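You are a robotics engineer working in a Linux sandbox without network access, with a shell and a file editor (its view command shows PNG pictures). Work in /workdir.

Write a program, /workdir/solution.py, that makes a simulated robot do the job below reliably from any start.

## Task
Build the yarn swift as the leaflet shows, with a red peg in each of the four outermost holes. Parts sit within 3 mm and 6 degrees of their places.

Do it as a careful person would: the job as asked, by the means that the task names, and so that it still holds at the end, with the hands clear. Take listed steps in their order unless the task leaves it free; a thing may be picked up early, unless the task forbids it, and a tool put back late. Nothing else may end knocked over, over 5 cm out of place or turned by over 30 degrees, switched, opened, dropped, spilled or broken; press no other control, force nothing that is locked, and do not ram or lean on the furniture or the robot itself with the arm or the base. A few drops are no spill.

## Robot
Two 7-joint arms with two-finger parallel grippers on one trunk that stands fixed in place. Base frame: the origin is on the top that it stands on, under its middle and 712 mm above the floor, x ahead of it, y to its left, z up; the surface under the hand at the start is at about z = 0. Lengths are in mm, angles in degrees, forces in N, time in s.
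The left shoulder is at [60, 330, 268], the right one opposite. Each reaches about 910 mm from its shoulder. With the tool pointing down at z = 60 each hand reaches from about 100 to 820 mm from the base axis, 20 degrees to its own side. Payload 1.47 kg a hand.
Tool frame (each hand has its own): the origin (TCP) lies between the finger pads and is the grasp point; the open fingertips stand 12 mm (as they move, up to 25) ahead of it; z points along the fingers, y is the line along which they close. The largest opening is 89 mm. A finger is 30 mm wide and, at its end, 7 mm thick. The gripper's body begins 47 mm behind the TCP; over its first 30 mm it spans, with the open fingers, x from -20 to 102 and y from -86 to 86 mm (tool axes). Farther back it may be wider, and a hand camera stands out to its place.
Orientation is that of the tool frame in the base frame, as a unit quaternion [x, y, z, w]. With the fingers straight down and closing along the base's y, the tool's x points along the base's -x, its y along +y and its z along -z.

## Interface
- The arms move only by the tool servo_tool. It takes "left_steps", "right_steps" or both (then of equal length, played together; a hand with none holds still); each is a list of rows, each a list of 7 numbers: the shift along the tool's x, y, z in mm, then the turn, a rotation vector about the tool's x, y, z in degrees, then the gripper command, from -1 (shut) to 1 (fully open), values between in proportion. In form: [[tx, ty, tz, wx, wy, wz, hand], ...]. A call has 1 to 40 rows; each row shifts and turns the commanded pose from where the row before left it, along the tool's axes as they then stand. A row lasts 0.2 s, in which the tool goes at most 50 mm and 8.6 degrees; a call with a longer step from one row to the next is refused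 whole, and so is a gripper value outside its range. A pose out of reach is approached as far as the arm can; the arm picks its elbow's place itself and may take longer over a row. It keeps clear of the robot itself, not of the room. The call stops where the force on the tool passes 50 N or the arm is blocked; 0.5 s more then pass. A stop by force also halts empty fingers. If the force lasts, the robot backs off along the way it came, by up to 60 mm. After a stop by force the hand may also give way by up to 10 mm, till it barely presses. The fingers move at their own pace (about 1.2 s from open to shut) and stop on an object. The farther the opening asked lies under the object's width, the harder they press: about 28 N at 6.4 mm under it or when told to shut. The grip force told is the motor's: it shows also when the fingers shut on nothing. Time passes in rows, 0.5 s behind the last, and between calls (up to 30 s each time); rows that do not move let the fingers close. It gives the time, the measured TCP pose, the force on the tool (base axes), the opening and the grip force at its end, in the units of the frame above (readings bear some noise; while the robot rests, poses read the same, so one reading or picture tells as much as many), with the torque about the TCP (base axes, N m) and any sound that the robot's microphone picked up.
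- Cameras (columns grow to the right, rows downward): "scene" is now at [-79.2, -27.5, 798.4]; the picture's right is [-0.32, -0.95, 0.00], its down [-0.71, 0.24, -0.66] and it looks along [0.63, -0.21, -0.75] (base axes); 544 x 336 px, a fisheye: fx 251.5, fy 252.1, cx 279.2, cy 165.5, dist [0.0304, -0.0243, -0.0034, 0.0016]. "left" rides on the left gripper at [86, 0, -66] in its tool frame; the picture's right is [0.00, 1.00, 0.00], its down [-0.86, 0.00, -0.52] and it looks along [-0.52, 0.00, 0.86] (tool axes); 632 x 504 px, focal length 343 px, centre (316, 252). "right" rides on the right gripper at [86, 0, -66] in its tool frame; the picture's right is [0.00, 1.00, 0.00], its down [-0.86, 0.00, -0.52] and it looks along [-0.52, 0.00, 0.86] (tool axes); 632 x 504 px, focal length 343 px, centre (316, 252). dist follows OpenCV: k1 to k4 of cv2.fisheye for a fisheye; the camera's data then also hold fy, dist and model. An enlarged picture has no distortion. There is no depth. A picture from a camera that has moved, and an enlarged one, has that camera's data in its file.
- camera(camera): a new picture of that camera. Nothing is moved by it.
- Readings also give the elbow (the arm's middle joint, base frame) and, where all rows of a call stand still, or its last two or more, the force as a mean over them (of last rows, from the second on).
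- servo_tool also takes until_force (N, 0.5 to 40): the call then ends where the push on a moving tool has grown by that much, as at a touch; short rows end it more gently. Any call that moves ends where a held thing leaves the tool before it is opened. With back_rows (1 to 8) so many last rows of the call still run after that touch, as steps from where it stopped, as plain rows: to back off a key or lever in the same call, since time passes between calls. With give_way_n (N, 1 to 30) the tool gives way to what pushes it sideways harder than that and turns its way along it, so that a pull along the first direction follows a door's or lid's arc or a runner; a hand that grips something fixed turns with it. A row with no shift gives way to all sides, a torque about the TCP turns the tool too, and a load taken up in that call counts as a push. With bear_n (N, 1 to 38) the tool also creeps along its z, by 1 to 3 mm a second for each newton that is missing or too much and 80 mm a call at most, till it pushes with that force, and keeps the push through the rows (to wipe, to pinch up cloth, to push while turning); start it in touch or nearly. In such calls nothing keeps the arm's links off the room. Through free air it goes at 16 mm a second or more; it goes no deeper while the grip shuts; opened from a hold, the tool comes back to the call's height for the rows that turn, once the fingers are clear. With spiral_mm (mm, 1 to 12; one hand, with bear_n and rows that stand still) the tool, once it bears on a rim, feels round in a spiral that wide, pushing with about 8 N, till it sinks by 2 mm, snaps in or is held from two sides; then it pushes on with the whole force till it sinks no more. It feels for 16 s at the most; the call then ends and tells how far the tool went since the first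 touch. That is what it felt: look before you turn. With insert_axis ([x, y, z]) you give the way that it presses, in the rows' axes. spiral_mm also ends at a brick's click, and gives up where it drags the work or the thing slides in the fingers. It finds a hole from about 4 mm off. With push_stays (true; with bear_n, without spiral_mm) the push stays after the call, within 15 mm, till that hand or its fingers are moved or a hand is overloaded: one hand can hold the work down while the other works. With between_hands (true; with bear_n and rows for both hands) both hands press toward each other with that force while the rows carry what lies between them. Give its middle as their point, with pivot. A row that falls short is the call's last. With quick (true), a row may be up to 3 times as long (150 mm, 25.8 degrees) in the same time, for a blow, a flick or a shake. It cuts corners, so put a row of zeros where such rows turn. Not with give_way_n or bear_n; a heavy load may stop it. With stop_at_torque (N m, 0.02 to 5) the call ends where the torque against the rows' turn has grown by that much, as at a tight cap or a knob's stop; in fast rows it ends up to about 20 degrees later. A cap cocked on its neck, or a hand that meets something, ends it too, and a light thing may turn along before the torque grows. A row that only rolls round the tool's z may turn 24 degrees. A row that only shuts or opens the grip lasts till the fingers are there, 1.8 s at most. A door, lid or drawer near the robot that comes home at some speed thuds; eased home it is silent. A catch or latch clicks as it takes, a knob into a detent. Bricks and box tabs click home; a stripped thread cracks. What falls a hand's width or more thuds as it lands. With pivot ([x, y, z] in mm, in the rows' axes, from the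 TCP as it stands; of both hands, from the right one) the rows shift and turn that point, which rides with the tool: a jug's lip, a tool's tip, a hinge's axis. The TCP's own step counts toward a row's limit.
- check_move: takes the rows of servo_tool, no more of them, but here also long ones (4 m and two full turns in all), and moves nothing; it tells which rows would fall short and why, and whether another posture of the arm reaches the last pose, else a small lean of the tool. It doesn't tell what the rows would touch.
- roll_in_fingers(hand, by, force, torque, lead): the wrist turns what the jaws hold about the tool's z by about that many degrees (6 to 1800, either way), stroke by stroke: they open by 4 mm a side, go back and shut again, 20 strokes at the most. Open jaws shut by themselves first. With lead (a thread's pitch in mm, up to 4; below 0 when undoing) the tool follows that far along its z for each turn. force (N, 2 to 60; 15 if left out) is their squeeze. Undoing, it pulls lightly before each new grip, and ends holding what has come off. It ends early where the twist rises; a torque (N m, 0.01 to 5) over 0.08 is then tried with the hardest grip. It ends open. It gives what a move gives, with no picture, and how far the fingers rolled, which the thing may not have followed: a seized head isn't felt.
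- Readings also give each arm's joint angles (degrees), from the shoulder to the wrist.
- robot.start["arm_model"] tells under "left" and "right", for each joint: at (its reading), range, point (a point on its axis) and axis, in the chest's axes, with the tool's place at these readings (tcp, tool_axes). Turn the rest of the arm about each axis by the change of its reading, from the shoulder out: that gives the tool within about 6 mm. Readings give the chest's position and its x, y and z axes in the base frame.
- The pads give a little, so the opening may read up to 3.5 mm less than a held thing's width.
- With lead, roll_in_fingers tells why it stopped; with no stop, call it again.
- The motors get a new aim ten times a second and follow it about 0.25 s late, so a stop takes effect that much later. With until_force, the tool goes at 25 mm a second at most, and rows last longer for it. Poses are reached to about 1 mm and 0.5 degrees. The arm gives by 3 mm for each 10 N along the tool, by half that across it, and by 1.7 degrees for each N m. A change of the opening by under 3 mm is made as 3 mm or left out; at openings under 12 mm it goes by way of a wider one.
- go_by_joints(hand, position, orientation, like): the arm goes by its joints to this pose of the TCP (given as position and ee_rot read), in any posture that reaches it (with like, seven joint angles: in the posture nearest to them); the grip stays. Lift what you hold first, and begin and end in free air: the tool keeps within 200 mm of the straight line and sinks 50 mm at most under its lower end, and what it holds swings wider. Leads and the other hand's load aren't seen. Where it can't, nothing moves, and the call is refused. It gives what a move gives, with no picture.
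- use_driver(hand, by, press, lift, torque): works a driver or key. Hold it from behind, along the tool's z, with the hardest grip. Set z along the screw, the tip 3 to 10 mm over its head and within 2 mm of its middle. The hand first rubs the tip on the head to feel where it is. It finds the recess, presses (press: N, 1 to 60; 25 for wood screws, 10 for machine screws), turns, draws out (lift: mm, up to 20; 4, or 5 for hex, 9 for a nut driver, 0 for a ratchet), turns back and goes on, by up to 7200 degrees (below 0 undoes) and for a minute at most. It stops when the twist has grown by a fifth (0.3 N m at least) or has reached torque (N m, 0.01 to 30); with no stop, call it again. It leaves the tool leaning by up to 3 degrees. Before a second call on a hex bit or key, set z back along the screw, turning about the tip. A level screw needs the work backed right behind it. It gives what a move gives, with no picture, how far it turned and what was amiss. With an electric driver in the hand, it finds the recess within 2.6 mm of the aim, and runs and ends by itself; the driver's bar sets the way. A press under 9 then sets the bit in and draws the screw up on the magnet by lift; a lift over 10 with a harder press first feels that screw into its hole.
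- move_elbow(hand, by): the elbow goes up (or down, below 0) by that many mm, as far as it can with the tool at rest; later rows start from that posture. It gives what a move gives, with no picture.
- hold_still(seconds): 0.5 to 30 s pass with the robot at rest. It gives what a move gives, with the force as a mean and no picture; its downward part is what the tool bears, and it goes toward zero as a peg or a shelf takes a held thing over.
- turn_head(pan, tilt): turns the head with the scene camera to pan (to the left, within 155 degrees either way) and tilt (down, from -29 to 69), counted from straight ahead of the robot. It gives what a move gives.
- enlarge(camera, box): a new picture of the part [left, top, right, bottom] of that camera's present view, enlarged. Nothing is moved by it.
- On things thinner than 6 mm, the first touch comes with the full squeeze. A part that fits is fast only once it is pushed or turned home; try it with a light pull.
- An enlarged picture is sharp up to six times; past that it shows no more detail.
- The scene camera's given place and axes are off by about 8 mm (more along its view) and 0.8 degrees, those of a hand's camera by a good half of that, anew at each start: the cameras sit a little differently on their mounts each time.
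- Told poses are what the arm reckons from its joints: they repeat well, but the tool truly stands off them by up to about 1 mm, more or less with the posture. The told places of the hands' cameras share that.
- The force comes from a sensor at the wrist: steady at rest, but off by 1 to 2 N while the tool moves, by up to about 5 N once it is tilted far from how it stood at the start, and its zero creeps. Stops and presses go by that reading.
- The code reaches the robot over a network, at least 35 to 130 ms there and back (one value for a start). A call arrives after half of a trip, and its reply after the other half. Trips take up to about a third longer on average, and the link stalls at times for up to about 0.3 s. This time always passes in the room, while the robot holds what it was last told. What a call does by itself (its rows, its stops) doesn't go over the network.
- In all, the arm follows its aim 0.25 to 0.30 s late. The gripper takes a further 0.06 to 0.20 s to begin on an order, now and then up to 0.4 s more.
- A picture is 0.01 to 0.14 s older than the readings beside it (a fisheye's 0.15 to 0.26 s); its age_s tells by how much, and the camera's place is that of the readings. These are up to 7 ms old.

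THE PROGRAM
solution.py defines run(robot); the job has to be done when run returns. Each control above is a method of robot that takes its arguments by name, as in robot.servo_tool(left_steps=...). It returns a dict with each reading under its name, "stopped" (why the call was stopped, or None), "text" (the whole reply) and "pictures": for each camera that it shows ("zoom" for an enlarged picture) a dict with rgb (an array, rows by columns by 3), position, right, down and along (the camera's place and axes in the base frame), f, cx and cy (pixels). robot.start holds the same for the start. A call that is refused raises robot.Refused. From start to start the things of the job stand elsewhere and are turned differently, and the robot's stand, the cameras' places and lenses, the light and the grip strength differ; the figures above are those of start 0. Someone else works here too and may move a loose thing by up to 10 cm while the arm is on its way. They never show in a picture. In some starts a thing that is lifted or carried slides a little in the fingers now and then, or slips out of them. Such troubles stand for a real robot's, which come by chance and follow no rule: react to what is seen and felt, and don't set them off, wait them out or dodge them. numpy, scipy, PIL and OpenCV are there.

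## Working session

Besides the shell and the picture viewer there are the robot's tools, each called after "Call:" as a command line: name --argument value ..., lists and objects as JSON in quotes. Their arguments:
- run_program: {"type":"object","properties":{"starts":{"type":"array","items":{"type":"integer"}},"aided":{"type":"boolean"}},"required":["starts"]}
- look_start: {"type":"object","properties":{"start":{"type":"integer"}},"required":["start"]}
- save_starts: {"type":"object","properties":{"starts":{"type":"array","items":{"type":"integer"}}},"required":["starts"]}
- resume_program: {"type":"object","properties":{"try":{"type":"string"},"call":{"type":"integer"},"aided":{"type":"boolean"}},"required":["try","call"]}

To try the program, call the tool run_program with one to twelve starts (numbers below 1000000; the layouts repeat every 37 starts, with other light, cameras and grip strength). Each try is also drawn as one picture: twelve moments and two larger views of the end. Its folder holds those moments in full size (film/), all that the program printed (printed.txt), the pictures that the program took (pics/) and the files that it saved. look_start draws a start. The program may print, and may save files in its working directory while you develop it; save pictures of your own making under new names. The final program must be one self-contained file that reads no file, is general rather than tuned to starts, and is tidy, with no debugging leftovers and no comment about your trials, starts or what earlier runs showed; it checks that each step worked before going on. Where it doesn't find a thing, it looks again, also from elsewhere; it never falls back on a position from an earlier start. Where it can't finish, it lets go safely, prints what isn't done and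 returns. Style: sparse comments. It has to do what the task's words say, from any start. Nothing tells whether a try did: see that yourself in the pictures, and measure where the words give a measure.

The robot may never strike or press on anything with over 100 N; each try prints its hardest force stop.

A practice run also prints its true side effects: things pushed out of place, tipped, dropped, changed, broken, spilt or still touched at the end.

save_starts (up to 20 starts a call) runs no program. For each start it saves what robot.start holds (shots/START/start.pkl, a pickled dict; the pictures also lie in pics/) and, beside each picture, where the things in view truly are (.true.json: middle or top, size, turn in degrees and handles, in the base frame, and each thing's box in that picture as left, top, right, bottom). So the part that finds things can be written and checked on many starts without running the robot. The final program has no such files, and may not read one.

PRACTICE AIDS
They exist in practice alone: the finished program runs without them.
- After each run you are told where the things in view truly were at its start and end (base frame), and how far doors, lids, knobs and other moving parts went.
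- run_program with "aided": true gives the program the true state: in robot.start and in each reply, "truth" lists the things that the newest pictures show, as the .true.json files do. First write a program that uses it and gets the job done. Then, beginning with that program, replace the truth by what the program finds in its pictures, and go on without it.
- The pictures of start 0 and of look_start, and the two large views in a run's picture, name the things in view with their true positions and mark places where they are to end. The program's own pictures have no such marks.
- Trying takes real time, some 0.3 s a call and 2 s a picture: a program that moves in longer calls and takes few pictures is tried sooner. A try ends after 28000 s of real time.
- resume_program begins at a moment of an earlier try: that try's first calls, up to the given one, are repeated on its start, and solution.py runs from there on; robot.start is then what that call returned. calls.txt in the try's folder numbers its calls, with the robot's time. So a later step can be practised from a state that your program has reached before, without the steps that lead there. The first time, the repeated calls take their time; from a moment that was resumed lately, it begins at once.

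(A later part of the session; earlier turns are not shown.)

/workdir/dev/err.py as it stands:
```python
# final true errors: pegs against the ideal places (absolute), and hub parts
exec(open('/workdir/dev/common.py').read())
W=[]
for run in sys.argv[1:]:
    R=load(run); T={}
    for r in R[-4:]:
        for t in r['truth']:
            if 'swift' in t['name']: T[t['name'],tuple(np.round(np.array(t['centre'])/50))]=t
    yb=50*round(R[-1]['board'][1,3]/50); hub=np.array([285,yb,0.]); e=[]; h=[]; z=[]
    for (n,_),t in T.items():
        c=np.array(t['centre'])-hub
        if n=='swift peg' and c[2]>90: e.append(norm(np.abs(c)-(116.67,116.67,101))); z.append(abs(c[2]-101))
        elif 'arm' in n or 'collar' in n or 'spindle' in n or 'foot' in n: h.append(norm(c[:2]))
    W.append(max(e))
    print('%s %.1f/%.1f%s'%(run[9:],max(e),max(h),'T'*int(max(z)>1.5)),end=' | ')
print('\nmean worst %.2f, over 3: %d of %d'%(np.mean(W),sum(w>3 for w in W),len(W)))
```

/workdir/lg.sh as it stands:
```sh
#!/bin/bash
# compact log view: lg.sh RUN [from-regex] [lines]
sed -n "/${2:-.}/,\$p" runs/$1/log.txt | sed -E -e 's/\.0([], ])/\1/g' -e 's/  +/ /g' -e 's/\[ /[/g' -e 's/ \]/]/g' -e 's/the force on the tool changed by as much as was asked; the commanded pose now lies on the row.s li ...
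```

Call:
run_program --starts '[101,102,103,104,105,106,107,108,109,110,111,112]' --aided true

```text
start 101: the program ran to its end; ended at 499 s after 350 calls; force stops 0; side effects: none; picture: runs/055_start101/film.png
truly, at the start (base frame, mm): swift cross foot middle [377.0, 211.0, 17.0], turned -86.0 degrees; swift spindle middle [255.0, 150.0, 50.0], turned -90.0 degrees; swift collar middle [246.0, 89.0, 17.0], turned 101.0 degrees; plain swift arm middle [150.0, 45.0, 15.0], turned -90.0 degrees; teal swift arm middle [171.0, -465.0, 15.0], turned -98.0 degrees; swift peg middle [255.0, -380.0, 53.0], turned -90.0 degrees; swift peg middle [255.0, -465.0, 53.0], turned -90.0 degrees; swift peg middle [345.0, -380.0, 53.0], turned -90.0 degrees; twine roll middle [623.0, -133.0, 322.0], turned -90.0 degrees; yarn swift leaflet middle [510.0, -150.0, 133.0], turned -90.0 degrees; felt pen middle [612.0, 105.0, 302.0], turned 50.0 degrees; twine roll middle [623.0, -197.0, 322.0], turned -90.0 degrees; big clear tub middle [623.0, -197.0, 296.0], turned -90.0 degrees; felt pen middle [612.0, 120.0, 302.0], turned -99.0 degrees; twine roll middle [623.0, -197.0, 246.0], turned -90.0 degrees; big tub lid middle [623.0, -197.0, 394.0], turned -90.0 degrees
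truly, at the end (base frame, mm): swift cross foot middle [285.0, -150.0, 18.0], turned 180.0 degrees; swift spindle middle [285.0, -150.0, 54.0], turned -120.0 degrees; swift collar middle [285.0, -151.0, 41.0], turned 76.0 degrees; plain swift arm middle [285.0, -150.0, 61.0], turned 135.0 degrees; teal swift arm middle [285.0, -150.0, 61.0], turned 45.0 degrees; swift peg middle [401.0, -33.0, 101.0], turned -30.0 degrees; swift peg middle [401.0, -267.0, 101.0], turned -46.0 degrees; swift peg middle [169.0, -267.0, 101.0], turned -45.0 degrees; swift peg middle [169.0, -33.0, 101.0], turned -1.0 degrees; coloured pencil middle [610.0, -463.0, 308.0], turned -167.0 degrees; coloured pencil middle [610.0, -501.0, 308.0], turned -133.0 degrees; coloured pencil middle [610.0, -521.0, 308.0], turned -146.0 degrees; coloured pencil middle [616.0, -528.0, 307.0], turned -155.0 degrees; jute pouch middle [635.0, -492.0, 310.0], turned -90.0 degrees; coloured pencil middle [652.0, -503.0, 310.0], turned 95.0 degrees; coloured pencil middle [654.0, -483.0, 310.0], turned -10.0 degrees
The yarn swift is built.

start 102: the program ran to its end; ended at 529 s after 362 calls; force stops 0; side effects: none; picture: runs/055_start102/film.png
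truly, at the start (base frame, mm): swift cross foot middle [397.0, 70.0, 17.0], turned 9.0 degrees; swift collar middle [323.0, -46.0, 17.0], turned 104.0 degrees; plain swift arm middle [150.0, -55.0, 15.0], turned -90.0 degrees; teal swift arm middle [202.0, -414.0, 15.0], turned -177.0 degrees; swift peg middle [255.0, -480.0, 53.0], turned -90.0 degrees; swift peg middle [255.0, -565.0, 53.0], turned -90.0 degrees; swift peg middle [345.0, -480.0, 53.0], turned -90.0 degrees; swift peg middle [345.0, -565.0, 53.0], turned -90.0 degrees; jute pouch middle [635.0, 7.0, 310.0], turned -90.0 degrees; twine roll middle [623.0, -233.0, 246.0], turned -90.0 degrees; twine roll middle [623.0, -233.0, 322.0], turned -90.0 degrees; yarn swift leaflet middle [510.0, -250.0, 133.0], turned -90.0 degrees; twine roll middle [623.0, -297.0, 246.0], turned -90.0 degrees; big clear tub middle [623.0, -297.0, 296.0], turned -90.0 degrees; twine roll middle [623.0, -297.0, 322.0], turned -90.0 degrees; sealed crayon case middle [625.0, 236.0, 422.0], turned -90.0 degrees
truly, at the end (base frame, mm): swift cross foot middle [285.0, -250.0, 18.0], turned 0.0 degrees; swift spindle middle [285.0, -250.0, 54.0], turned -135.0 degrees; swift collar middle [285.0, -250.0, 41.0], turned 56.0 degrees; plain swift arm middle [285.0, -250.0, 61.0], turned 135.0 degrees; teal swift arm middle [285.0, -250.0, 61.0], turned -135.0 degrees; swift peg middle [402.0, -134.0, 101.0], turned -15.0 degrees; swift peg middle [170.0, -133.0, 101.0], turned 3.0 degrees; swift peg middle [401.0, -368.0, 101.0], turned -61.0 degrees; felt pen middle [612.0, 5.0, 302.0], turned 50.0 degrees; felt pen middle [612.0, -24.0, 298.0], turned 56.0 degrees; jute pouch middle [635.0, 7.0, 310.0], turned -90.0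 degrees; paper towel roll middle [590.0, 533.0, 302.0], turned 90.0 degrees; sealed crayon case middle [625.0, 236.0, 422.0], turned -90.0 degrees; twine roll middle [623.0, -233.0, 246.0], turned -90.0 degrees; left socket flap middle [579.0, 500.0, 4.0], turned to -0.0 degrees (shut 0.0, open 95.0); yarn swift leaflet middle [510.0, -250.0, 133.0], turned -90.0 degrees
truly, parts that move: left socket flap turns from 0 (shut) to 95 (open) degrees: -0 at the start, -0 to -0 on the way, -0 at the end
Looking again: the collar isn't where it was seen
The yarn swift is built.

start 103: the program ran to its end; ended at 503 s after 361 calls; force stops 0; side effects: none; picture: runs/055_start103/film.png
truly, at the start (base frame, mm): swift cross foot middle [383.0, 81.0, 18.0], turned -116.0 degrees; swift spindle middle [255.0, 50.0, 50.0], turned -90.0 degrees; swift collar middle [371.0, -169.0, 17.0], turned 33.0 degrees; plain swift arm middle [158.0, 9.0, 15.0], turned 75.0 degrees; teal swift arm middle [182.0, -571.0, 15.0], turned 91.0 degrees; swift peg middle [255.0, -480.0, 53.0], turned -90.0 degrees; swift peg middle [255.0, -565.0, 53.0], turned -90.0 degrees; swift peg middle [345.0, -480.0, 53.0], turned -90.0 degrees; swift peg middle [345.0, -565.0, 53.0], turned -90.0 degrees; jute pouch middle [635.0, 7.0, 310.0], turned -90.0 degrees; twine roll middle [624.0, -233.0, 322.0], turned -90.0 degrees; twine roll middle [624.0, -233.0, 246.0], turned -90.0 degrees; sealed crayon case middle [625.0, 237.0, 422.0], turned -90.0 degrees; twine roll middle [624.0, -297.0, 322.0], turned -90.0 degrees; big clear tub middle [624.0, -297.0, 296.0], turned -90.0 degrees; yarn swift leaflet middle [510.0, -250.0, 133.0], turned -90.0 degrees
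truly, at the end (base frame, mm): swift cross foot middle [285.0, -250.0, 18.0], turned -180.0 degrees; swift spindle middle [285.0, -249.0, 54.0], turned -134.0 degrees; swift collar middle [285.0, -250.0, 41.0], turned 21.0 degrees; plain swift arm middle [285.0, -249.0, 61.0], turned -45.0 degrees; teal swift arm middle [285.0, -249.0, 61.0], turned -135.0 degrees; swift peg middle [168.0, -133.0, 101.0], turned 16.0 degrees; swift peg middle [401.0, -132.0, 99.0], turned -30.0 degrees; swift peg middle [401.0, -366.0, 101.0], turned -60.0 degrees; felt pen middle [612.0, 5.0, 302.0], turned 50.0 degrees; felt pen middle [612.0, -24.0, 298.0], turned 56.0 degrees; jute pouch middle [635.0, 7.0, 310.0], turned -90.0 degrees; paper towel roll middle [590.0, 533.0, 302.0], turned 90.0 degrees; sealed crayon case middle [625.0, 237.0, 422.0], turned -90.0 degrees; twine roll middle [624.0, -233.0, 246.0], turned -90.0 degrees; left socket flap middle [578.0, 500.0, 4.0], turned to -0.0 degrees (shut 0.0, open 95.0); yarn swift leaflet middle [510.0, -250.0, 133.0], turned -90.0 degrees
truly, parts that move: left socket flap turns from 0 (shut) to 95 (open) degrees: -0 at the start, -0 to -0 on the way, -0 at the end
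The yarn swift is built.

start 104: the program ran to its end; ended at 518 s after 381 calls; force stops 0; side effects: none; picture: runs/055_start104/film.png
truly, at the start (base frame, mm): swift cross foot middle [416.0, 194.0, 17.0], turned -169.0 degrees; swift spindle middle [255.0, 150.0, 50.0], turned -90.0 degrees; swift collar middle [211.0, 242.0, 15.0], turned -115.0 degrees; plain swift arm middle [150.0, 45.0, 15.0], turned -90.0 degrees; teal swift arm middle [175.0, -461.0, 15.0], turned -102.0 degrees; swift peg middle [255.0, -380.0, 53.0], turned -90.0 degrees; swift peg middle [255.0, -465.0, 53.0], turned -90.0 degrees; swift peg middle [345.0, -380.0, 53.0], turned -90.0 degrees; yarn swift leaflet middle [510.0, -150.0, 133.0], turned -90.0 degrees; twine roll middle [624.0, -133.0, 246.0], turned -90.0 degrees; twine roll middle [624.0, -133.0, 322.0], turned -90.0 degrees; twine roll middle [624.0, -197.0, 246.0], turned -90.0 degrees; big clear tub middle [624.0, -197.0, 296.0], turned -90.0 degrees; twine roll middle [624.0, -197.0, 322.0], turned -90.0 degrees; jute pouch middle [635.0, 107.0, 310.0], turned -90.0 degrees; twine roll middle [624.0, -261.0, 246.0], turned -90.0 degrees
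truly, at the end (base frame, mm): swift cross foot middle [284.0, -150.0, 18.0], turned 180.0 degrees; swift spindle middle [284.0, -150.0, 54.0], turned -121.0 degrees; swift collar middle [284.0, -150.0, 41.0], turned -103.0 degrees; plain swift arm middle [284.0, -150.0, 61.0], turned 135.0 degrees; teal swift arm middle [285.0, -150.0, 61.0], turned 44.0 degrees; swift peg middle [403.0, -35.0, 101.0], turned -30.0 degrees; swift peg middle [168.0, -33.0, 101.0], turned 16.0 degrees; swift peg middle [167.0, -266.0, 101.0], turned -45.0 degrees; swift peg middle [400.0, -268.0, 101.0], turned -61.0 degrees; felt pen middle [613.0, 136.0, 298.0], turned -100.0 degrees; felt pen middle [612.0, 120.0, 302.0], turned -99.0 degrees; felt pen middle [612.0, 105.0, 302.0], turned 50.0 degrees; felt pen middle [612.0, 76.0, 298.0], turned 56.0 degrees; felt pen middle [629.0, 87.0, 295.0], turned -165.0 degrees; jute pouch middle [635.0, 107.0, 310.0], turned -90.0 degrees; sealed crayon case middle [625.0, 337.0, 422.0], turned -90.0 degrees
Looking again: there is no way to the collar
The yarn swift is built.

start 105: the program ran to its end; ended at 531 s after 389 calls; force stops 0; side effects: none; picture: runs/055_start105/film.png
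truly, at the start (base frame, mm): swift cross foot middle [385.0, -7.0, 18.0], turned 131.0 degrees; swift collar middle [355.0, -335.0, 17.0], turned 102.0 degrees; plain swift arm middle [150.0, -155.0, 15.0], turned -90.0 degrees; teal swift arm middle [150.0, -545.0, 15.0], turned -90.0 degrees; swift peg middle [255.0, -580.0, 53.0], turned -90.0 degrees; swift peg middle [255.0, -665.0, 53.0], turned -90.0 degrees; swift peg middle [345.0, -580.0, 53.0], turned -90.0 degrees; swift peg middle [345.0, -665.0, 53.0], turned -90.0 degrees; felt pen middle [612.0, -124.0, 298.0], turned 56.0 degrees; jute pouch middle [635.0, -93.0, 310.0], turned -90.0 degrees; sealed crayon case middle [625.0, 137.0, 422.0], turned -90.0 degrees; twine roll middle [624.0, -333.0, 246.0], turned -90.0 degrees; twine roll middle [624.0, -333.0, 322.0], turned -90.0 degrees; yarn swift leaflet middle [510.0, -350.0, 133.0], turned -90.0 degrees; swift bottom foot middle [285.0, -350.0, 18.0], turned -90.0 degrees; big clear tub middle [624.0, -397.0, 296.0], turned -90.0 degrees
truly, at the end (base frame, mm): swift cross foot middle [285.0, -350.0, 18.0], turned 0.0 degrees; swift spindle middle [285.0, -350.0, 54.0], turned -148.0 degrees; swift collar middle [285.0, -350.0, 41.0], turned 101.0 degrees; plain swift arm middle [285.0, -350.0, 61.0], turned 135.0 degrees; teal swift arm middle [285.0, -350.0, 61.0], turned 45.0 degrees; swift peg middle [402.0, -234.0, 101.0], turned -19.0 degrees; swift peg middle [402.0, -467.0, 101.0], turned -44.0 degrees; swift peg middle [168.0, -466.0, 101.0], turned -105.0 degrees; swift peg middle [169.0, -233.0, 101.0], turned 16.0 degrees; coloured pencil middle [610.0, -663.0, 308.0], turned -167.0 degrees; coloured pencil middle [610.0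, -701.0, 308.0], turned -133.0 degrees; coloured pencil middle [610.0, -720.0, 308.0], turned -146.0 degrees; coloured pencil middle [617.0, -670.0, 307.0], turned 117.0 degrees; coloured pencil middle [616.0, -728.0, 307.0], turned -155.0 degrees; paper towel roll middle [590.0, 433.0, 302.0], turned 90.0 degrees; coloured pencil middle [623.0, -714.0, 305.0], turned 143.0 degrees
truly, parts that move: left socket flap turns from 0 (shut) to 95 (open) degrees: -0 at the start, -0 to -0 on the way, -0 at the end
The yarn swift is built.

start 106: the program ran to its end; ended at 504 s after 359 calls; force stops 0; side effects: none; picture: runs/055_start106/film.png
truly, at the start (base frame, mm): swift cross foot middle [397.0, 3.0, 18.0], turned -123.0 degrees; swift spindle middle [255.0, -50.0, 50.0], turned -90.0 degrees; swift collar middle [346.0, -403.0, 17.0], turned 3.0 degrees; plain swift arm middle [150.0, -155.0, 15.0], turned -90.0 degrees; teal swift arm middle [153.0, -607.0, 15.0], turned 71.0 degrees; swift peg middle [255.0, -580.0, 53.0], turned -90.0 degrees; swift peg middle [255.0, -665.0, 53.0], turned -90.0 degrees; swift peg middle [345.0, -580.0, 53.0], turned -90.0 degrees; swift peg middle [345.0, -665.0, 53.0], turned -90.0 degrees; felt pen middle [612.0, -80.0, 302.0], turned -99.0 degrees; felt pen middle [612.0, -95.0, 302.0], turned 50.0 degrees; felt pen middle [625.0, -99.0, 298.0], turned -103.0 degrees; felt pen middle [612.0, -124.0, 298.0], turned 56.0 degrees; felt pen middle [629.0, -113.0, 295.0], turned -165.0 degrees; jute pouch middle [635.0, -93.0, 310.0], turned -90.0 degrees; sealed crayon case middle [625.0, 136.0, 422.0], turned -90.0 degrees
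truly, at the end (base frame, mm): swift cross foot middle [286.0, -350.0, 18.0], turned 180.0 degrees; swift spindle middle [286.0, -349.0, 54.0], turned -148.0 degrees; swift collar middle [287.0, -349.0, 41.0], turned 21.0 degrees; plain swift arm middle [286.0, -349.0, 61.0], turned 135.0 degrees; teal swift arm middle [286.0, -349.0, 61.0], turned -135.0 degrees; swift peg middle [403.0, -233.0, 103.0], turned -15.0 degrees; swift peg middle [402.0, -466.0, 101.0], turned -44.0 degrees; swift peg middle [169.0, -465.0, 99.0], turned -105.0 degrees; swift peg middle [170.0, -232.0, 101.0], turned 0.0 degrees; coloured pencil middle [610.0, -701.0, 308.0], turned -133.0 degrees; coloured pencil middle [617.0, -671.0, 307.0], turned 117.0 degrees; coloured pencil middle [616.0, -728.0, 307.0], turned -155.0 degrees; paper towel roll middle [590.0, 433.0, 302.0], turned 90.0 degrees; jute pouch middle [635.0, -692.0, 310.0], turned -90.0 degrees; coloured pencil middle [654.0, -683.0, 310.0], turned -10.0 degrees; felt pen middle [611.0, -882.0, 305.0], turned -52.0 degrees
truly, parts that move: left socket flap turns from 0 (shut) to 95 (open) degrees: -0 at the start, -0 to -0 on the way, -0 at the end
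The yarn swift is built.

start 107: the program ran to its end; ended at 560 s after 387 calls; force stops 0; side effects: none; picture: runs/055_start107/film.png
truly, at the start (base frame, mm): swift cross foot middle [337.0, -48.0, 18.0], turned -79.0 degrees; swift collar middle [224.0, -179.0, 17.0], turned 41.0 degrees; plain swift arm middle [150.0, -155.0, 15.0], turned -90.0 degrees; teal swift arm middle [150.0, -545.0, 15.0], turned -90.0 degrees; swift peg middle [255.0, -580.0, 53.0], turned -90.0 degrees; swift peg middle [255.0, -665.0, 53.0], turned -90.0 degrees; swift peg middle [345.0, -580.0, 53.0], turned -90.0 degrees; swift peg middle [345.0, -665.0, 53.0], turned -90.0 degrees; jute pouch middle [635.0, -93.0, 310.0], turned -90.0 degrees; sealed crayon case middle [625.0, 137.0, 422.0], turned -90.0 degrees; twine roll middle [624.0, -333.0, 322.0], turned -90.0 degrees; twine roll middle [624.0, -333.0, 246.0], turned -90.0 degrees; yarn swift leaflet middle [510.0, -350.0, 133.0], turned -90.0 degrees; twine roll middle [624.0, -397.0, 322.0], turned -90.0 degrees; big clear tub middle [624.0, -397.0, 296.0], turned -90.0 degrees; big tub lid middle [624.0, -397.0, 394.0], turned -90.0 degrees
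truly, at the end (base frame, mm): swift cross foot middle [286.0, -350.0, 18.0], turned 179.0 degrees; swift spindle middle [286.0, -350.0, 54.0], turned -148.0 degrees; swift collar middle [286.0, -350.0, 41.0], turned -2.0 degrees; plain swift arm middle [286.0, -350.0, 61.0], turned 134.0 degrees; teal swift arm middle [286.0, -350.0, 61.0], turned 44.0 degrees; swift peg middle [404.0, -235.0, 101.0], turned -16.0 degrees; swift peg middle [401.0, -469.0, 101.0], turned -46.0 degrees; swift peg middle [167.0, -465.0, 101.0], turned -106.0 degrees; swift peg middle [172.0, -232.0, 101.0], turned 9.0 degrees; coloured pencil middle [610.0, -701.0, 308.0], turned -133.0 degrees; coloured pencil middle [617.0, -670.0, 307.0], turned 117.0 degrees; coloured pencil middle [616.0, -728.0, 307.0], turned -155.0 degrees; paper towel roll middle [590.0, 433.0, 302.0], turned 90.0 degrees; coloured pencil middle [623.0, -714.0, 305.0], turned 143.0 degrees; jute pouch middle [635.0, -692.0, 310.0], turned -90.0 degrees; coloured pencil middle [654.0, -683.0, 310.0], turned -10.0 degrees
truly, parts that move: left socket flap turns from 0 (shut) to 95 (open) degrees: -0 at the start, -0 to -0 on the way, -0 at the end
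The yarn swift is built.

start 108: the program ran to its end; ended at 524 s after 377 calls; force stops 0; side effects: none; picture: runs/055_start108/film.png
truly, at the start (base frame, mm): swift cross foot middle [370.0, 6.0, 18.0], turned 42.0 degrees; swift collar middle [355.0, -265.0, 17.0], turned 74.0 degrees; plain swift arm middle [150.0, -155.0, 15.0], turned -90.0 degrees; teal swift arm middle [150.0, -545.0, 15.0], turned -90.0 degrees; swift peg middle [255.0, -580.0, 53.0], turned -90.0 degrees; swift peg middle [255.0, -665.0, 53.0], turned -90.0 degrees; swift peg middle [345.0, -580.0, 53.0], turned -90.0 degrees; swift peg middle [345.0, -665.0, 53.0], turned -90.0 degrees; twine roll middle [624.0, -333.0, 246.0], turned -90.0 degrees; yarn swift leaflet middle [510.0, -350.0, 133.0], turned -90.0 degrees; twine roll middle [624.0, -333.0, 322.0], turned -90.0 degrees; sealed crayon case middle [625.0, 137.0, 422.0], turned -90.0 degrees; twine roll middle [624.0, -397.0, 246.0], turned -90.0 degrees; big clear tub middle [624.0, -397.0, 296.0], turned -90.0 degrees; twine roll middle [624.0, -397.0, 322.0], turned -90.0 degrees; swift bottom foot middle [285.0, -350.0, 18.0], turned -90.0 degrees
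truly, at the end (base frame, mm): swift cross foot middle [285.0, -350.0, 18.0], turned 0.0 degrees; swift spindle middle [285.0, -350.0, 54.0], turned -149.0 degrees; swift collar middle [285.0, -350.0, 41.0], turned 64.0 degrees; plain swift arm middle [285.0, -350.0, 61.0], turned 134.0 degrees; teal swift arm middle [284.0, -350.0, 61.0], turned 44.0 degrees; swift peg middle [403.0, -236.0, 103.0], turned -16.0 degrees; swift peg middle [400.0, -468.0, 101.0], turned -45.0 degrees; swift peg middle [165.0, -465.0, 99.0], turned -106.0 degrees; swift peg middle [169.0, -232.0, 101.0], turned 1.0 degrees; coloured pencil middle [610.0, -701.0, 308.0], turned -133.0 degrees; coloured pencil middle [610.0, -720.0, 308.0], turned -146.0 degrees; coloured pencil middle [617.0, -670.0, 307.0], turned 117.0 degrees; coloured pencil middle [616.0, -728.0, 307.0], turned -155.0 degrees; paper towel roll middle [590.0, 433.0, 302.0], turned 90.0 degrees; coloured pencil middle [623.0, -714.0, 305.0], turned 143.0 degrees; jute pouch middle [635.0, -692.0, 310.0], turned -90.0 degrees
truly, parts that move: left socket flap turns from 0 (shut) to 95 (open) degrees: -0 at the start, -0 to -0 on the way, -0 at the end
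The yarn swift is built.

start 109: the program ran to its end; ended at 1485 s after 867 calls; force stops 0; side effects: none; picture: runs/055_start109/film.png
truly, at the start (base frame, mm): swift cross foot middle [334.0, -32.0, 18.0], turned -95.0 degrees; swift collar middle [370.0, -286.0, 17.0], turned -57.0 degrees; plain swift arm middle [169.0, -94.0, 15.0], turned -102.0 degrees; teal swift arm middle [149.0, -569.0, 15.0], turned -86.0 degrees; swift peg middle [255.0, -580.0, 53.0], turned -90.0 degrees; swift peg middle [255.0, -665.0, 53.0], turned -90.0 degrees; swift peg middle [345.0, -580.0, 53.0], turned -90.0 degrees; swift peg middle [345.0, -665.0, 53.0], turned -90.0 degrees; felt pen middle [612.0, -95.0, 302.0], turned 50.0 degrees; felt pen middle [612.0, -124.0, 298.0], turned 56.0 degrees; felt pen middle [629.0, -113.0, 295.0], turned -165.0 degrees; jute pouch middle [635.0, -93.0, 310.0], turned -90.0 degrees; sealed crayon case middle [625.0, 136.0, 422.0], turned -90.0 degrees; twine roll middle [623.0, -333.0, 322.0], turned -90.0 degrees; twine roll middle [623.0, -333.0, 246.0], turned -90.0 degrees; twine roll middle [623.0, -397.0, 322.0], turned -90.0 degrees
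truly, at the end (base frame, mm): swift cross foot middle [284.0, -349.0, 18.0], turned 180.0 degrees; swift spindle middle [285.0, -349.0, 54.0], turned -146.0 degrees; swift collar middle [284.0, -349.0, 41.0], turned -79.0 degrees; plain swift arm middle [285.0, -350.0, 61.0], turned 135.0 degrees; teal swift arm middle [285.0, -350.0, 61.0], turned 44.0 degrees; swift peg middle [403.0, -235.0, 101.0], turned -5.0 degrees; swift peg middle [401.0, -467.0, 101.0], turned -173.0 degrees; swift peg middle [166.0, -464.0, 101.0], turned -99.0 degrees; swift peg middle [169.0, -233.0, 101.0], turned 56.0 degrees; coloured pencil middle [610.0, -701.0, 308.0], turned -133.0 degrees; coloured pencil middle [610.0, -721.0, 308.0], turned -146.0 degrees; coloured pencil middle [617.0, -671.0, 307.0], turned 117.0 degrees; coloured pencil middle [616.0, -728.0, 307.0], turned -155.0 degrees; paper towel roll middle [590.0, 433.0, 302.0], turned 90.0 degrees; jute pouch middle [635.0, -692.0, 310.0], turned -90.0 degrees; coloured pencil middle [654.0, -683.0, 310.0], turned -10.0 degrees
truly, parts that move: left socket flap turns from 0 (shut) to 95 (open) degrees: -0 at the start, -0 to -0 on the way, -0 at the end
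Looking again: stopped in row 14 (right hand): the held thing left the tool; the commanded pose is now the measured one
Looking again: stopped in row 22 (right hand): the held thing left the tool; the commanded pose is now the measured one
Looking again: the peg doesn't go in
Looking again: the peg doesn't go in
Looking again: the peg doesn't go in
The yarn swift is built.

start 110: the program ran to its end; ended at 506 s after 350 calls; force stops 0; side effects: none; picture: runs/055_start110/film.png
truly, at the start (base frame, mm): swift cross foot middle [376.0, -15.0, 18.0], turned -117.0 degrees; swift spindle middle [255.0, -50.0, 50.0], turned -90.0 degrees; swift collar middle [227.0, -452.0, 17.0], turned -176.0 degrees; plain swift arm middle [168.0, -102.0, 15.0], turned 102.0 degrees; teal swift arm middle [150.0, -545.0, 15.0], turned -90.0 degrees; swift peg middle [255.0, -580.0, 53.0], turned -90.0 degrees; swift peg middle [255.0, -665.0, 53.0], turned -90.0 degrees; swift peg middle [345.0, -580.0, 53.0], turned -90.0 degrees; swift peg middle [345.0, -665.0, 53.0], turned -90.0 degrees; felt pen middle [612.0, -80.0, 302.0], turned -99.0 degrees; felt pen middle [612.0, -95.0, 302.0], turned 50.0 degrees; felt pen middle [625.0, -99.0, 298.0], turned -103.0 degrees; felt pen middle [612.0, -124.0, 298.0], turned 56.0 degrees; jute pouch middle [635.0, -93.0, 310.0], turned -90.0 degrees; felt pen middle [629.0, -113.0, 295.0], turned -165.0 degrees; sealed crayon case middle [625.0, 136.0, 422.0], turned -90.0 degrees
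truly, at the end (base frame, mm): swift cross foot middle [285.0, -350.0, 18.0], turned 180.0 degrees; swift spindle middle [284.0, -350.0, 54.0], turned -147.0 degrees; swift collar middle [284.0, -350.0, 41.0], turned -149.0 degrees; plain swift arm middle [283.0, -350.0, 61.0], turned -46.0 degrees; teal swift arm middle [283.0, -350.0, 61.0], turned 44.0 degrees; swift peg middle [401.0, -236.0, 102.0], turned -16.0 degrees; swift peg middle [399.0, -468.0, 101.0], turned -45.0 degrees; swift peg middle [165.0, -465.0, 100.0], turned -106.0 degrees; swift peg middle [168.0, -232.0, 101.0], turned 1.0 degrees; coloured pencil middle [610.0, -663.0, 308.0], turned -167.0 degrees; coloured pencil middle [610.0, -701.0, 308.0], turned -133.0 degrees; coloured pencil middle [610.0, -721.0, 308.0], turned -146.0 degrees; coloured pencil middle [617.0, -671.0, 307.0], turned 117.0 degrees; coloured pencil middle [616.0, -728.0, 307.0], turned -155.0 degrees; paper towel roll middle [590.0, 433.0, 302.0], turned 90.0 degrees; coloured pencil middle [623.0, -714.0, 305.0], turned 143.0 degrees
truly, parts that move: left socket flap turns from 0 (shut) to 95 (open) degrees: -0 at the start, -0 to -0 on the way, -0 at the end
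The yarn swift is built.

start 111: the program ran to its end; ended at 695 s after 497 calls; force stops 0; side effects: none; picture: runs/055_start111/film.png
truly, at the start (base frame, mm): swift cross foot middle [365.0, -140.0, 18.0], turned -90.0 degrees; swift spindle middle [255.0, -100.0, 50.0], turned -90.0 degrees; swift collar middle [223.0, -325.0, 17.0], turned -18.0 degrees; plain swift arm middle [150.0, -205.0, 15.0], turned -90.0 degrees; teal swift arm middle [150.0, -595.0, 15.0], turned -90.0 degrees; swift peg middle [255.0, -630.0, 53.0], turned -90.0 degrees; swift peg middle [255.0, -715.0, 53.0], turned -90.0 degrees; swift peg middle [345.0, -630.0, 53.0], turned -90.0 degrees; swift peg middle [345.0, -715.0, 53.0], turned -90.0 degrees; felt pen middle [613.0, -114.0, 298.0], turned -100.0 degrees; felt pen middle [612.0, -130.0, 302.0], turned -99.0 degrees; felt pen middle [612.0, -145.0, 302.0], turned 50.0 degrees; felt pen middle [612.0, -174.0, 298.0], turned 56.0 degrees; felt pen middle [629.0, -163.0, 295.0], turned -165.0 degrees; jute pouch middle [635.0, -143.0, 310.0], turned -90.0 degrees; sealed crayon case middle [625.0, 87.0, 422.0], turned -90.0 degrees
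truly, at the end (base frame, mm): swift cross foot middle [285.0, -400.0, 18.0], turned 0.0 degrees; swift spindle middle [285.0, -401.0, 54.0], turned -150.0 degrees; swift collar middle [285.0, -401.0, 41.0], turned -40.0 degrees; plain swift arm middle [286.0, -400.0, 61.0], turned 136.0 degrees; teal swift arm middle [286.0, -401.0, 61.0], turned 45.0 degrees; swift peg middle [402.0, -283.0, 101.0], turned -28.0 degrees; swift peg middle [403.0, -516.0, 101.0], turned -60.0 degrees; swift peg middle [170.0, -518.0, 101.0], turned -104.0 degrees; swift peg middle [168.0, -285.0, 101.0], turned -16.0 degrees; coloured pencil middle [610.0, -751.0, 308.0], turned -133.0 degrees; coloured pencil middle [610.0, -770.0, 308.0], turned -146.0 degrees; paper towel roll middle [590.0, 383.0, 302.0], turned 90.0 degrees; coloured pencil middle [617.0, -720.0, 307.0], turned 117.0 degrees; coloured pencil middle [616.0, -778.0, 307.0], turned -155.0 degrees; jute pouch middle [635.0, -742.0, 310.0], turned -90.0 degrees; coloured pencil middle [654.0, -733.0, 310.0], turned -10.0 degrees
truly, parts that move: left socket flap turns from 0 (shut) to 95 (open) degrees: -0 at the start, -0 to -0 on the way, -0 at the end
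Looking again: the cross foot isn't where it was seen
Looking again: there is no way for the plain arm
The yarn swift is built.

start 112: the program ran to its end; ended at 543 s after 392 calls; force stops 0; side effects: none; picture: runs/055_start112/film.png
truly, at the start (base frame, mm): swift cross foot middle [364.0, 90.0, 18.0], turned -114.0 degrees; swift spindle middle [255.0, 50.0, 50.0], turned -90.0 degrees; swift collar middle [204.0, -283.0, 17.0], turned -179.0 degrees; plain swift arm middle [152.0, -70.0, 15.0], turned -105.0 degrees; teal swift arm middle [128.0, -592.0, 15.0], turned -74.0 degrees; swift peg middle [255.0, -480.0, 53.0], turned -90.0 degrees; swift peg middle [255.0, -565.0, 53.0], turned -90.0 degrees; swift peg middle [345.0, -480.0, 53.0], turned -90.0 degrees; jute pouch middle [635.0, 7.0, 310.0], turned -90.0 degrees; felt pen middle [623.0, 43.0, 298.0], turned 55.0 degrees; twine roll middle [624.0, -233.0, 246.0], turned -90.0 degrees; twine roll middle [624.0, -233.0, 322.0], turned -90.0 degrees; yarn swift leaflet middle [510.0, -250.0, 133.0], turned -90.0 degrees; big clear tub middle [624.0, -297.0, 296.0], turned -90.0 degrees; twine roll middle [624.0, -297.0, 246.0], turned -90.0 degrees; twine roll middle [624.0, -297.0, 322.0], turned -90.0 degrees
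truly, at the end (base frame, mm): swift cross foot middle [285.0, -249.0, 18.0], turned -180.0 degrees; swift spindle middle [285.0, -249.0, 54.0], turned -136.0 degrees; swift collar middle [285.0, -250.0, 41.0], turned -179.0 degrees; plain swift arm middle [284.0, -249.0, 61.0], turned 136.0 degrees; teal swift arm middle [284.0, -249.0, 61.0], turned 45.0 degrees; swift peg middle [401.0, -133.0, 101.0], turned -29.0 degrees; swift peg middle [166.0, -133.0, 101.0], turned 16.0 degrees; swift peg middle [402.0, -364.0, 101.0], turned -60.0 degrees; felt pen middle [612.0, 5.0, 302.0], turned 50.0 degrees; felt pen middle [612.0, -24.0, 298.0], turned 56.0 degrees; jute pouch middle [635.0, 7.0, 310.0], turned -90.0 degrees; paper towel roll middle [590.0, 533.0, 302.0], turned 90.0 degrees; sealed crayon case middle [625.0, 237.0, 422.0], turned -90.0 degrees; twine roll middle [624.0, -233.0, 246.0], turned -90.0 degrees; left socket flap middle [578.0, 500.0, 4.0], turned to -0.0 degrees (shut 0.0, open 95.0); yarn swift leaflet middle [510.0, -250.0, 133.0], turned -90.0 degrees
truly, parts that move: left socket flap turns from 0 (shut) to 95 (open) degrees: -0 at the start, -0 to -0 on the way, -0 at the end
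The yarn swift is built.
```

```bash
cd /workdir; timeout 100 python dev/err.py $(ls runs | grep -E '^055_'); timeout 100 python dev/rel.py $(ls runs | grep -E '^055_') | sed 's/ F[-0-9.]*//g'; W=130 ./lg.sh 055_start109 "===== peg" 2000 | grep -E "gap|TROUBLE|plan|straighten|lag|aside" | head -70
```

```text
101 0.7/1.0 | 102 1.7/0.0 | 103 2.7/1.0T | 104 2.1/1.0 | 105 0.7/0.0 | 106 2.7/2.2T | 107 3.9/1.0 | 108 4.2/1.0T | 109 3.5/1.4 | 110 3.9/2.0 | 111 2.1/1.4 | 112 2.7/1.4 | 
mean worst 2.59, over 3: 4 of 12
start101 t+ n1 g-0.2 z101>100 | t- n2 g0.6 z101>101 | p+ n3 g0.1 z101>101 | p- n4 g0.1 z101>101
start102 t+ n1 g0.2 z101>101 | t- n2 g0.1 z101>101 | p- n3 g0.2 z101>101 | p+ n4 g0.7 z101>101
start103 t- n1 g0.3 z102>103 | t+ n2 g0.9 z98>99 | p- n3 g0.7 z101>101 | p+ n4 g1.0 z101>101
start104 t+ n1 g-0.9 z101>101 | t- n2 g0.5 z101>101 | p- n3 g1.1 z102>101 | p+ n4 g-0.1 z100>101
start105 t+ n1 g0.4 z100>101 | t- n2 g-0.1 z101>101 | p+ n3 g0.2 z101>101 | p- n4 g-0.2 z101>101
start106 t+ n1 g-0.1 z103>103 | t- n2 g0.7 z100>99 | p+ n3 g0.3 z101>101 | p- n4 g1.4 z101>101
start107 t+ n1 g0.6 z100>101 | t- n2 g-0.2 z101>101 | p+ n3 g-0.2 z101>101 | p- n4 g0.4 z102>101
start108 t+ n1 g0.5 z103>103 | t- n2 g-0.0 z99>99 | p+ n3 g0.3 z101>101 | p- n4 g0.4 z101>101
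start109 t+ n1 g0.2 z101>101 | t- n2 g0.1 z101>101 | p+ n3 g-0.3 z101>101 | p- n4 g-0.2 z100>101
start110 t+ n1 g-0.3 z101>101 | t- n2 g0.6 z101>100 | p+ n3 g0.1 z101>101 | p- n4 g0.2 z101>101
start111 t+ n1 g0.7 z102>101 | t- n2 g0.6 z101>101 | p+ n3 g0.6 z100>101 | p- n4 g0.1 z100>101
start112 t+ n1 g-0.1 z100>101 | t- n2 g-0.0 z101>101 | p- n3 g-0.3 z101>101 | p+ n4 g0.4 z100>101
[183 259] plan peg 0 0 24 [-0.1 0.1 45.] [-52.1 317.1 86. 7.1 0. -0.3] [16. 354.3 134.1 14.1 -0. -0.] z 206
[207 303] gap 9.5 (9.4) z 110.5 miss 0.3 off 0.3 T [400 -234 110] -4.0/0 e[0.6 0.8 0.5]
[207 303] straighten [0.3 0.5 -0.] 0.00
[211 307] gap 1.4 (1.2) z 102.5 miss 0.3 off 0.5 T [400 -234 102] -4.0/0 e[0.5 1.2 0.5]
[215 310] gap 0.8 (0.7) z 100.3 miss 0.3 off 0.3 T [400 -234 100] -4.0/0 e[0.7 1. 0.3]
[218 312] gap 0.5 (0.2) z 101.5 miss 0.3 off 0.5 T [400 -234 101] -4.0/0 e[0.7 1.2 0.5]
[224 317] plan peg 1.9 0 24 [-0. 0.1 45.] [-41.3 379. 85.8 -3.7 0.9 14.8] [-52. 173.1 133.5 -8.1 2.1 14.9] z 131
[248 358] gap 8.5 (8.5) z 108.9 miss 0.2 off 0.2 T [167 -466 109] -98.0/0 e[-0.1 0.1 -0.1]
[248 358] straighten [1.2 -0.1 -0.] 0.00
[252 362] gap 2.2 (2.0) z 102.9 miss 0.2 off 0.3 T [167 -466 103] -98.0/0 e[-0. -0.2 -0.1]
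[255 364] gap 0.1 (0.1) z 100.6 miss 0.1 off 0.1 T [167 -466 101] -98.0/0 e[0.2 0.3 -0.4]
[261 370] plan peg 0 0 24 [-0.1 0.1 45.] [-59.8 387.6 85.6 -15.1 0. -0.4] [-21.6 367.1 133.5 -8.4 -0. 0.] z 131
[276 389] TROUBLE r14 LEFT THE TOOL 
[292 407] no plan peg 50 0 0.0
[292 407] no plan peg 50 13 0.0
[292 407] no plan peg 50 17 0.0
[292 407] set aside peg
[293 407] plan peg 6.3 0 12 [-15. -26. 55.] [-31.4 372.2 37. 75.2 29.5 -7.8] [-56.7 523.1 32.9 56.7 1.5 2.2] z 137
[308 443] TROUBLE r22 LEFT THE TOOL 
[354 512] plan peg 0.1 0 24 [0. 0. 45.] [-49.6 440. 86.2 -40.4 -0.1 -0.1] [-21.8 366.8 133.9 -38.3 0. -0.] z 131
[384 564] gap 8.2 (7.2) z 108.7 miss 0.2 off 1.3 T [400 -465 108] -44.0/1 e[0.8 -0.7 0.7]
[384 564] straighten [0.6 -1.1 -0.] 0.00
[388 568] gap 1.8 (1.2) z 100.5 miss 0.2 off 0.9 T [400 -465 100] -44.0/1 e[0.6 -0.5 0.5]
[392 573] gap 1.8 (1.1) z 100.7 miss 0.1 off 0.9 T [400 -465 100] -44.0/1 e[0.5 -0.6 0.7]
[395 575] gap 1.9 (1.3) z 99.6 miss 0.1 off 0.8 T [400 -465 99] -44.0/1 e[0.6 -0.3 0.6]
[412 632] gap 7.8 (7.2) z 107.7 miss 0.2 off 0.8 T [399 -466 107] -45.0/1 e[1.2 -0. 0.7]
[412 632] straighten [1. -0.8 -0.] 0.00
[417 638] gap 1.7 (1.1) z 100.4 miss 0.2 off 0.9 T [400 -466 100] -45.0/1 e[0.4 0.1 0.4]
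[420 641] gap 1.5 (0.8) z 100.7 miss 0.1 off 0.9 T [400 -466 100] -45.0/1 e[0.5 0.1 0.7]
[423 643] gap 1.7 (1.1) z 99.7 miss 0.1 off 0.9 T [400 -466 99] -45.0/1 e[0.7 -0.2 0.7]
[440 700] gap 8.5 (7.8) z 108.9 miss 0.4 off 0.9 T [399 -466 108] -46.0/1 e[0.8 0.4 0.9]
[440 700] straighten [1. -1.1 -0.] 0.00
[444 704] gap 1.7 (1.1) z 100.8 miss 0.2 off 0.8 T [399 -465 100] -46.0/1 e[0.9 -0.5 0.8]
[448 708] gap 1.8 (1.2) z 100.3 miss 0.1 off 0.7 T [399 -465 100] -46.0/1 e[1.1 -0.7 0.3]
[451 710] gap 1.8 (1.2) z 100.3 miss 0.1 off 0.8 T [399 -465 100] -46.0/1 e[1. -0.6 0.3]
[456 745] TROUBLE the peg doesn't go in
[490 780] no plan peg 244 0 0.0
[491 780] plan peg 3.6 0 24 [0. 0. 30.] [-50.7 586.7 27.5 -112.2 2. -0.8] [33.1 221.1 245.5 -8.1 -0. 0.] z 78
[520 843] plan peg 1.4 0 24 [0. 0. 30.] [31.4 280.7 291. -81.4 -0. 0.] [-21.9 366.4 133.9 -53.4 -0. 0.] z 321
[547 895] gap 7.5 (6.3) z 107.6 miss 0.1 off 1.5 T [400 -466 107] 54.0/0 e[0.7 -0. 0.6]
[547 895] straighten [0.6 -0.5 -0.] 0.00
[551 898] gap 1.7 (0.7) z 101.1 miss 0.2 off 1.4 T [400 -466 100] 54.0/0 e[0.6 -0.2 1.1]
[555 903] gap 1.9 (1.1) z 100.9 miss 0.4 off 1.1 T [400 -465 100] 54.0/0 e[0.3 -0.9 0.9]
[558 905] gap 2.1 (1.3) z 100 miss 0.4 off 1.2 T [400 -466 99] 54.0/0 e[0.7 -0. 1.]
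[572 958] gap 9.6 (8.9) z 109.3 miss 0.3 off 1 T [400 -464 109] 54.0/1 e[0.6 -0.6 0.3]
[572 958] straighten [0.7 -2. -0.] 0.00
[576 962] gap 1.9 (1.3) z 100.5 miss 0.2 off 0.8 T [400 -464 100] 54.0/1 e[0.7 -0.6 0.5]
[581 968] gap 1.8 (1.0) z 100.3 miss 0.6 off 1.2 T [400 -465 100] 54.0/1 e[0.4 0.3 0.3]
[584 970] gap 1.9 (1.0) z 100.3 miss 0.6 off 1.2 T [400 -465 100] 54.0/1 e[0.4 0.3 0.3]
[601 1025] gap 8.2 (6.9) z 108.2 miss 0.4 off 1.7 T [400 -464 108] 54.0/0 e[1.1 -0.8 0.2]
[601 1025] straighten [0.1 -1.9 -0.] 0.00
[606 1030] gap 1.8 (0.8) z 100.2 miss 0.8 off 1.5 T [400 -465 100] 54.0/0 e[1. 0.1 0.2]
[609 1034] gap 1.6 (0.6) z 100.9 miss 0.2 off 1.3 T [400 -464 100] 54.0/0 e[1.2 -0.7 0.9]
[612 1036] gap 1.9 (0.9) z 100 miss 0.3 off 1.3 T [400 -464 99] 54.0/0 e[1.1 -0.8 1.]
[617 1070] TROUBLE the peg doesn't go in
[655 1104] plan peg 1.2 0 24 [-0. 0. 45.] [-41.3 378.6 86.4 -93.7 -0.1 -0.1] [-21.6 366.5 134. -53.3 -0. -0.] z 151
[679 1149] gap 8.5 (7.4) z 108.6 miss 0.2 off 1.4 T [400 -465 108] 143.0/1 e[0.9 0. 0.6]
[679 1149] straighten [0.8 -1.8 -0.] 0.00
[683 1154] gap 1.9 (1.0) z 100.9 miss 0.3 off 1.3 T [400 -465 100] 143.0/1 e[0.8 0.1 0.9]
[686 1157] gap 2 (1.3) z 100.7 miss 0.2 off 0.9 T [400 -464 100] 143.0/1 e[0.9 -0.7 0.7]
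[689 1159] gap 2.1 (1.4) z 99.9 miss 0.2 off 0.9 T [400 -464 99] 143.0/1 e[0.7 -0.8 0.9]
[703 1212] gap 8.3 (7.4) z 108.2 miss 0.8 off 1.4 T [400 -464 108] 143.0/0 e[0.4 -0.5 0.2]
[703 1212] straighten [0.8 -1.9 -0.] 0.00
[707 1216] gap 1.4 (0.6) z 101.1 miss 0.4 off 1.2 T [400 -465 101] 143.0/0 e[0.7 0.3 0.1]
[711 1220] gap 1.8 (0.7) z 100.2 miss 0.4 off 1.4 T [400 -464 100] 143.0/0 e[0.9 -0.5 0.2]
[714 1222] gap 1.8 (0.8) z 100.3 miss 0.4 off 1.4 T [400 -464 100] 143.0/0 e[0.9 -0.5 0.3]
[728 1274] gap 8.1 (7.3) z 107.9 miss 0.3 off 1.1 T [400 -465 107] 142.0/0 e[0.7 -0.3 0.9]
[728 1274] straighten [0.5 -0.9 -0.] 0.00
[732 1278] gap 1.6 (0.6) z 101.1 miss 0.1 off 1.3 T [400 -466 101] 142.0/0 e[1.2 0.1 0.1]
[735 1282] gap 1.9 (1.1) z 100.6 miss 0.1 off 1 T [400 -465 100] 142.0/0 e[0.7 -0.4 0.6]
```

```bash
cd /workdir; for s in 107 108 109 110; do echo "== $s"; W=150 ./lg.sh 055_start$s "===== peg" 5000 | grep -E "straighten|lag|swift (bottom|teal|plain)" | awk '/lag/{f=1} f' | grep -vE "swift (plain|teal)" | head -12; done; for s in 104 111; do echo "== $s"; W=170 ./lg.sh 055_start$s . 3000 | grep -B7 "TROUBLE there is no way" | cut -c1-170; done
```

```text
== 107
[362 531] lag plain arm 0.26
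[362 531] lag teal arm 0.49
[362 531] straighten [0.6 0.3 -0.] 0.00
[367 537] swift bottom foot 2 0.75 [0.2 0.1 0. 0. -0. 0.] T [286 -350 18] -90.0/0 e[-0.5 -0.7 -0.6]
[371 541] swift bottom foot 2 0.74 [-0.3 -0. -0.1 -0. 0. -0.] T [286 -350 18] -90.0/0 e[-0.7 -0.7 -0.7]
== 108
[350 495] lag plain arm 0.77
[350 495] lag teal arm 0.93
[350 495] straighten [1.3 2.4 -0.] 0.00
[353 498] swift bottom foot 2 0.80 [0.2 -0.3 0. 0. -0. 0.] T [285 -350 18] -90.0/0 e[-0.6 -0. 0.3]
[353 498] lag plain arm -0.34
[353 498] lag teal arm -0.20
[353 498] straighten [-0.7 -0.3 -0.] 0.00
[357 502] swift bottom foot 2 0.73 [0. 0.1 0. -0. 0. 0.] T [285 -350 18] -90.0/0 e[-0.5 0. 0.3]
[361 506] swift bottom foot 2 0.80 [-0.1 0. -0.2 0. -0. -0.] T [285 -350 18] -90.0/0 e[-0.6 0. 0.1]
== 109
[839 1452] lag plain arm 0.19
[839 1452] lag teal arm 0.64
[839 1452] straighten [1.5 -1. -0.] 0.00
[842 1455] swift bottom foot 2 0.90 [-0. -0.2 -0.1 0. 0. -0.] T [285 -349 18] -90.0/0 e[-0.1 -0.7 -0.4]
[842 1455] lag plain arm -0.12
[842 1455] lag teal arm -0.29
[842 1455] straighten [0.2 -0.4 -0.] 0.00
[847 1461] swift bottom foot 2 0.91 [0.1 0. 0.1 -0. -0. 0.] T [285 -349 18] -90.0/0 e[-0. -0.7 -0.3]
[851 1465] swift bottom foot 2 0.88 [0.1 -0.3 0.1 -0. -0. 0.] T [285 -349 18] -90.0/0 e[0. -1. -0.2]
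== 110
[323 476] lag plain arm 0.34
[323 476] lag teal arm 0.82
[323 476] straighten [2.1 2. -0.] 0.00
[326 479] swift bottom foot 2 0.73 [-0. -0.1 0.1 -0. 0. -0.] T [285 -350 18] -90.0/0 e[-0.2 0.4 0.7]
[326 479] lag plain arm -0.73
[326 479] lag teal arm -0.32
[326 479] straighten [0.4 0.3 -0.] 0.00
[330 483] swift bottom foot 2 0.90 [0. -0.5 -0.4 0. 0. -0.] T [285 -350 18] -90.0/0 e[-0.2 -0.1 0.2]
[334 487] swift bottom foot 2 0.92 [-0.2 -0.2 0.2 -0. -0. 0.] T [285 -350 18] -90.0/0 e[-0.4 -0.3 0.4]
== 104
[100 146] .check right hand would fall short: row 9 10 (row 9: the arm would meet the other arm; short by 24 mm and 2 degrees; another posture of the arm reaches 
[101 146] .check right hand would fall short: row 10 11 (row 10: the arm would meet the other arm; short by 18 mm and 2 degrees; another posture of the arm reache
[102 146] .check right hand would fall short: row 10 11 (row 10: the arm would meet the other arm; short by 26 mm and 2 degrees; another posture of the arm reache
[103 146] .check right hand would fall short: row 12 13 (row 12: the arm would meet the other arm; short by 29 mm and 2 degrees; another posture of the arm reache
[104 146] .check right hand would fall short: row 10 11 (row 10: the arm would meet the other arm; short by 19 mm and 2 degrees; another posture of the arm reache
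[105 146] .check right hand would fall short: row 10 11 (row 10: the arm would meet the other arm; short by 17 mm and 2 degrees; another posture of the arm reache
[105 146] no way
[105 146] TROUBLE there is no way to the collar
== 111
[224 318] plan plain arm 6.5 4 24 [26. 15. 30.] [64.8 213.5 32.9 25. 1. 0.7] [-23.7 298.8 79.1 -21.2 -0. 0.] z 283
[229 328] locate plain arm [92 93] 1 0.80 [0.3 1.2 0.7 0.3 -0.8 0.] T [150 -205 15] -90.0/0 e[0.9 0.3 0.8]
[232 331] locate plain arm [92 93 94 95] 1 0.87 [-0.2 -0. -0.2 -0.1 -0.3 0.] T [150 -205 15] -90.0/0 e[0.7 0.2 0.6]
[232 331] locate plain arm [93 95] 2 0.82 [0. -0.6 -0.5 -0.2 -0.1 -0.] T [150 -205 15] -90.0/0 e[0.7 -0.4 0.1]
[234 336] shut 31.9 32 [0.2 0.2 0.4 0.3 0.3 0.1]
[237 338] locate plain arm [96 97] 1 0.96 [-0.1 0.2 -0.6 0.4 -0. -0.1] T [176 -190 45] -90.0/0 e[0.5 0.1 0.]
[237 338] no way
[237 338] TROUBLE there is no way for the plain arm
```

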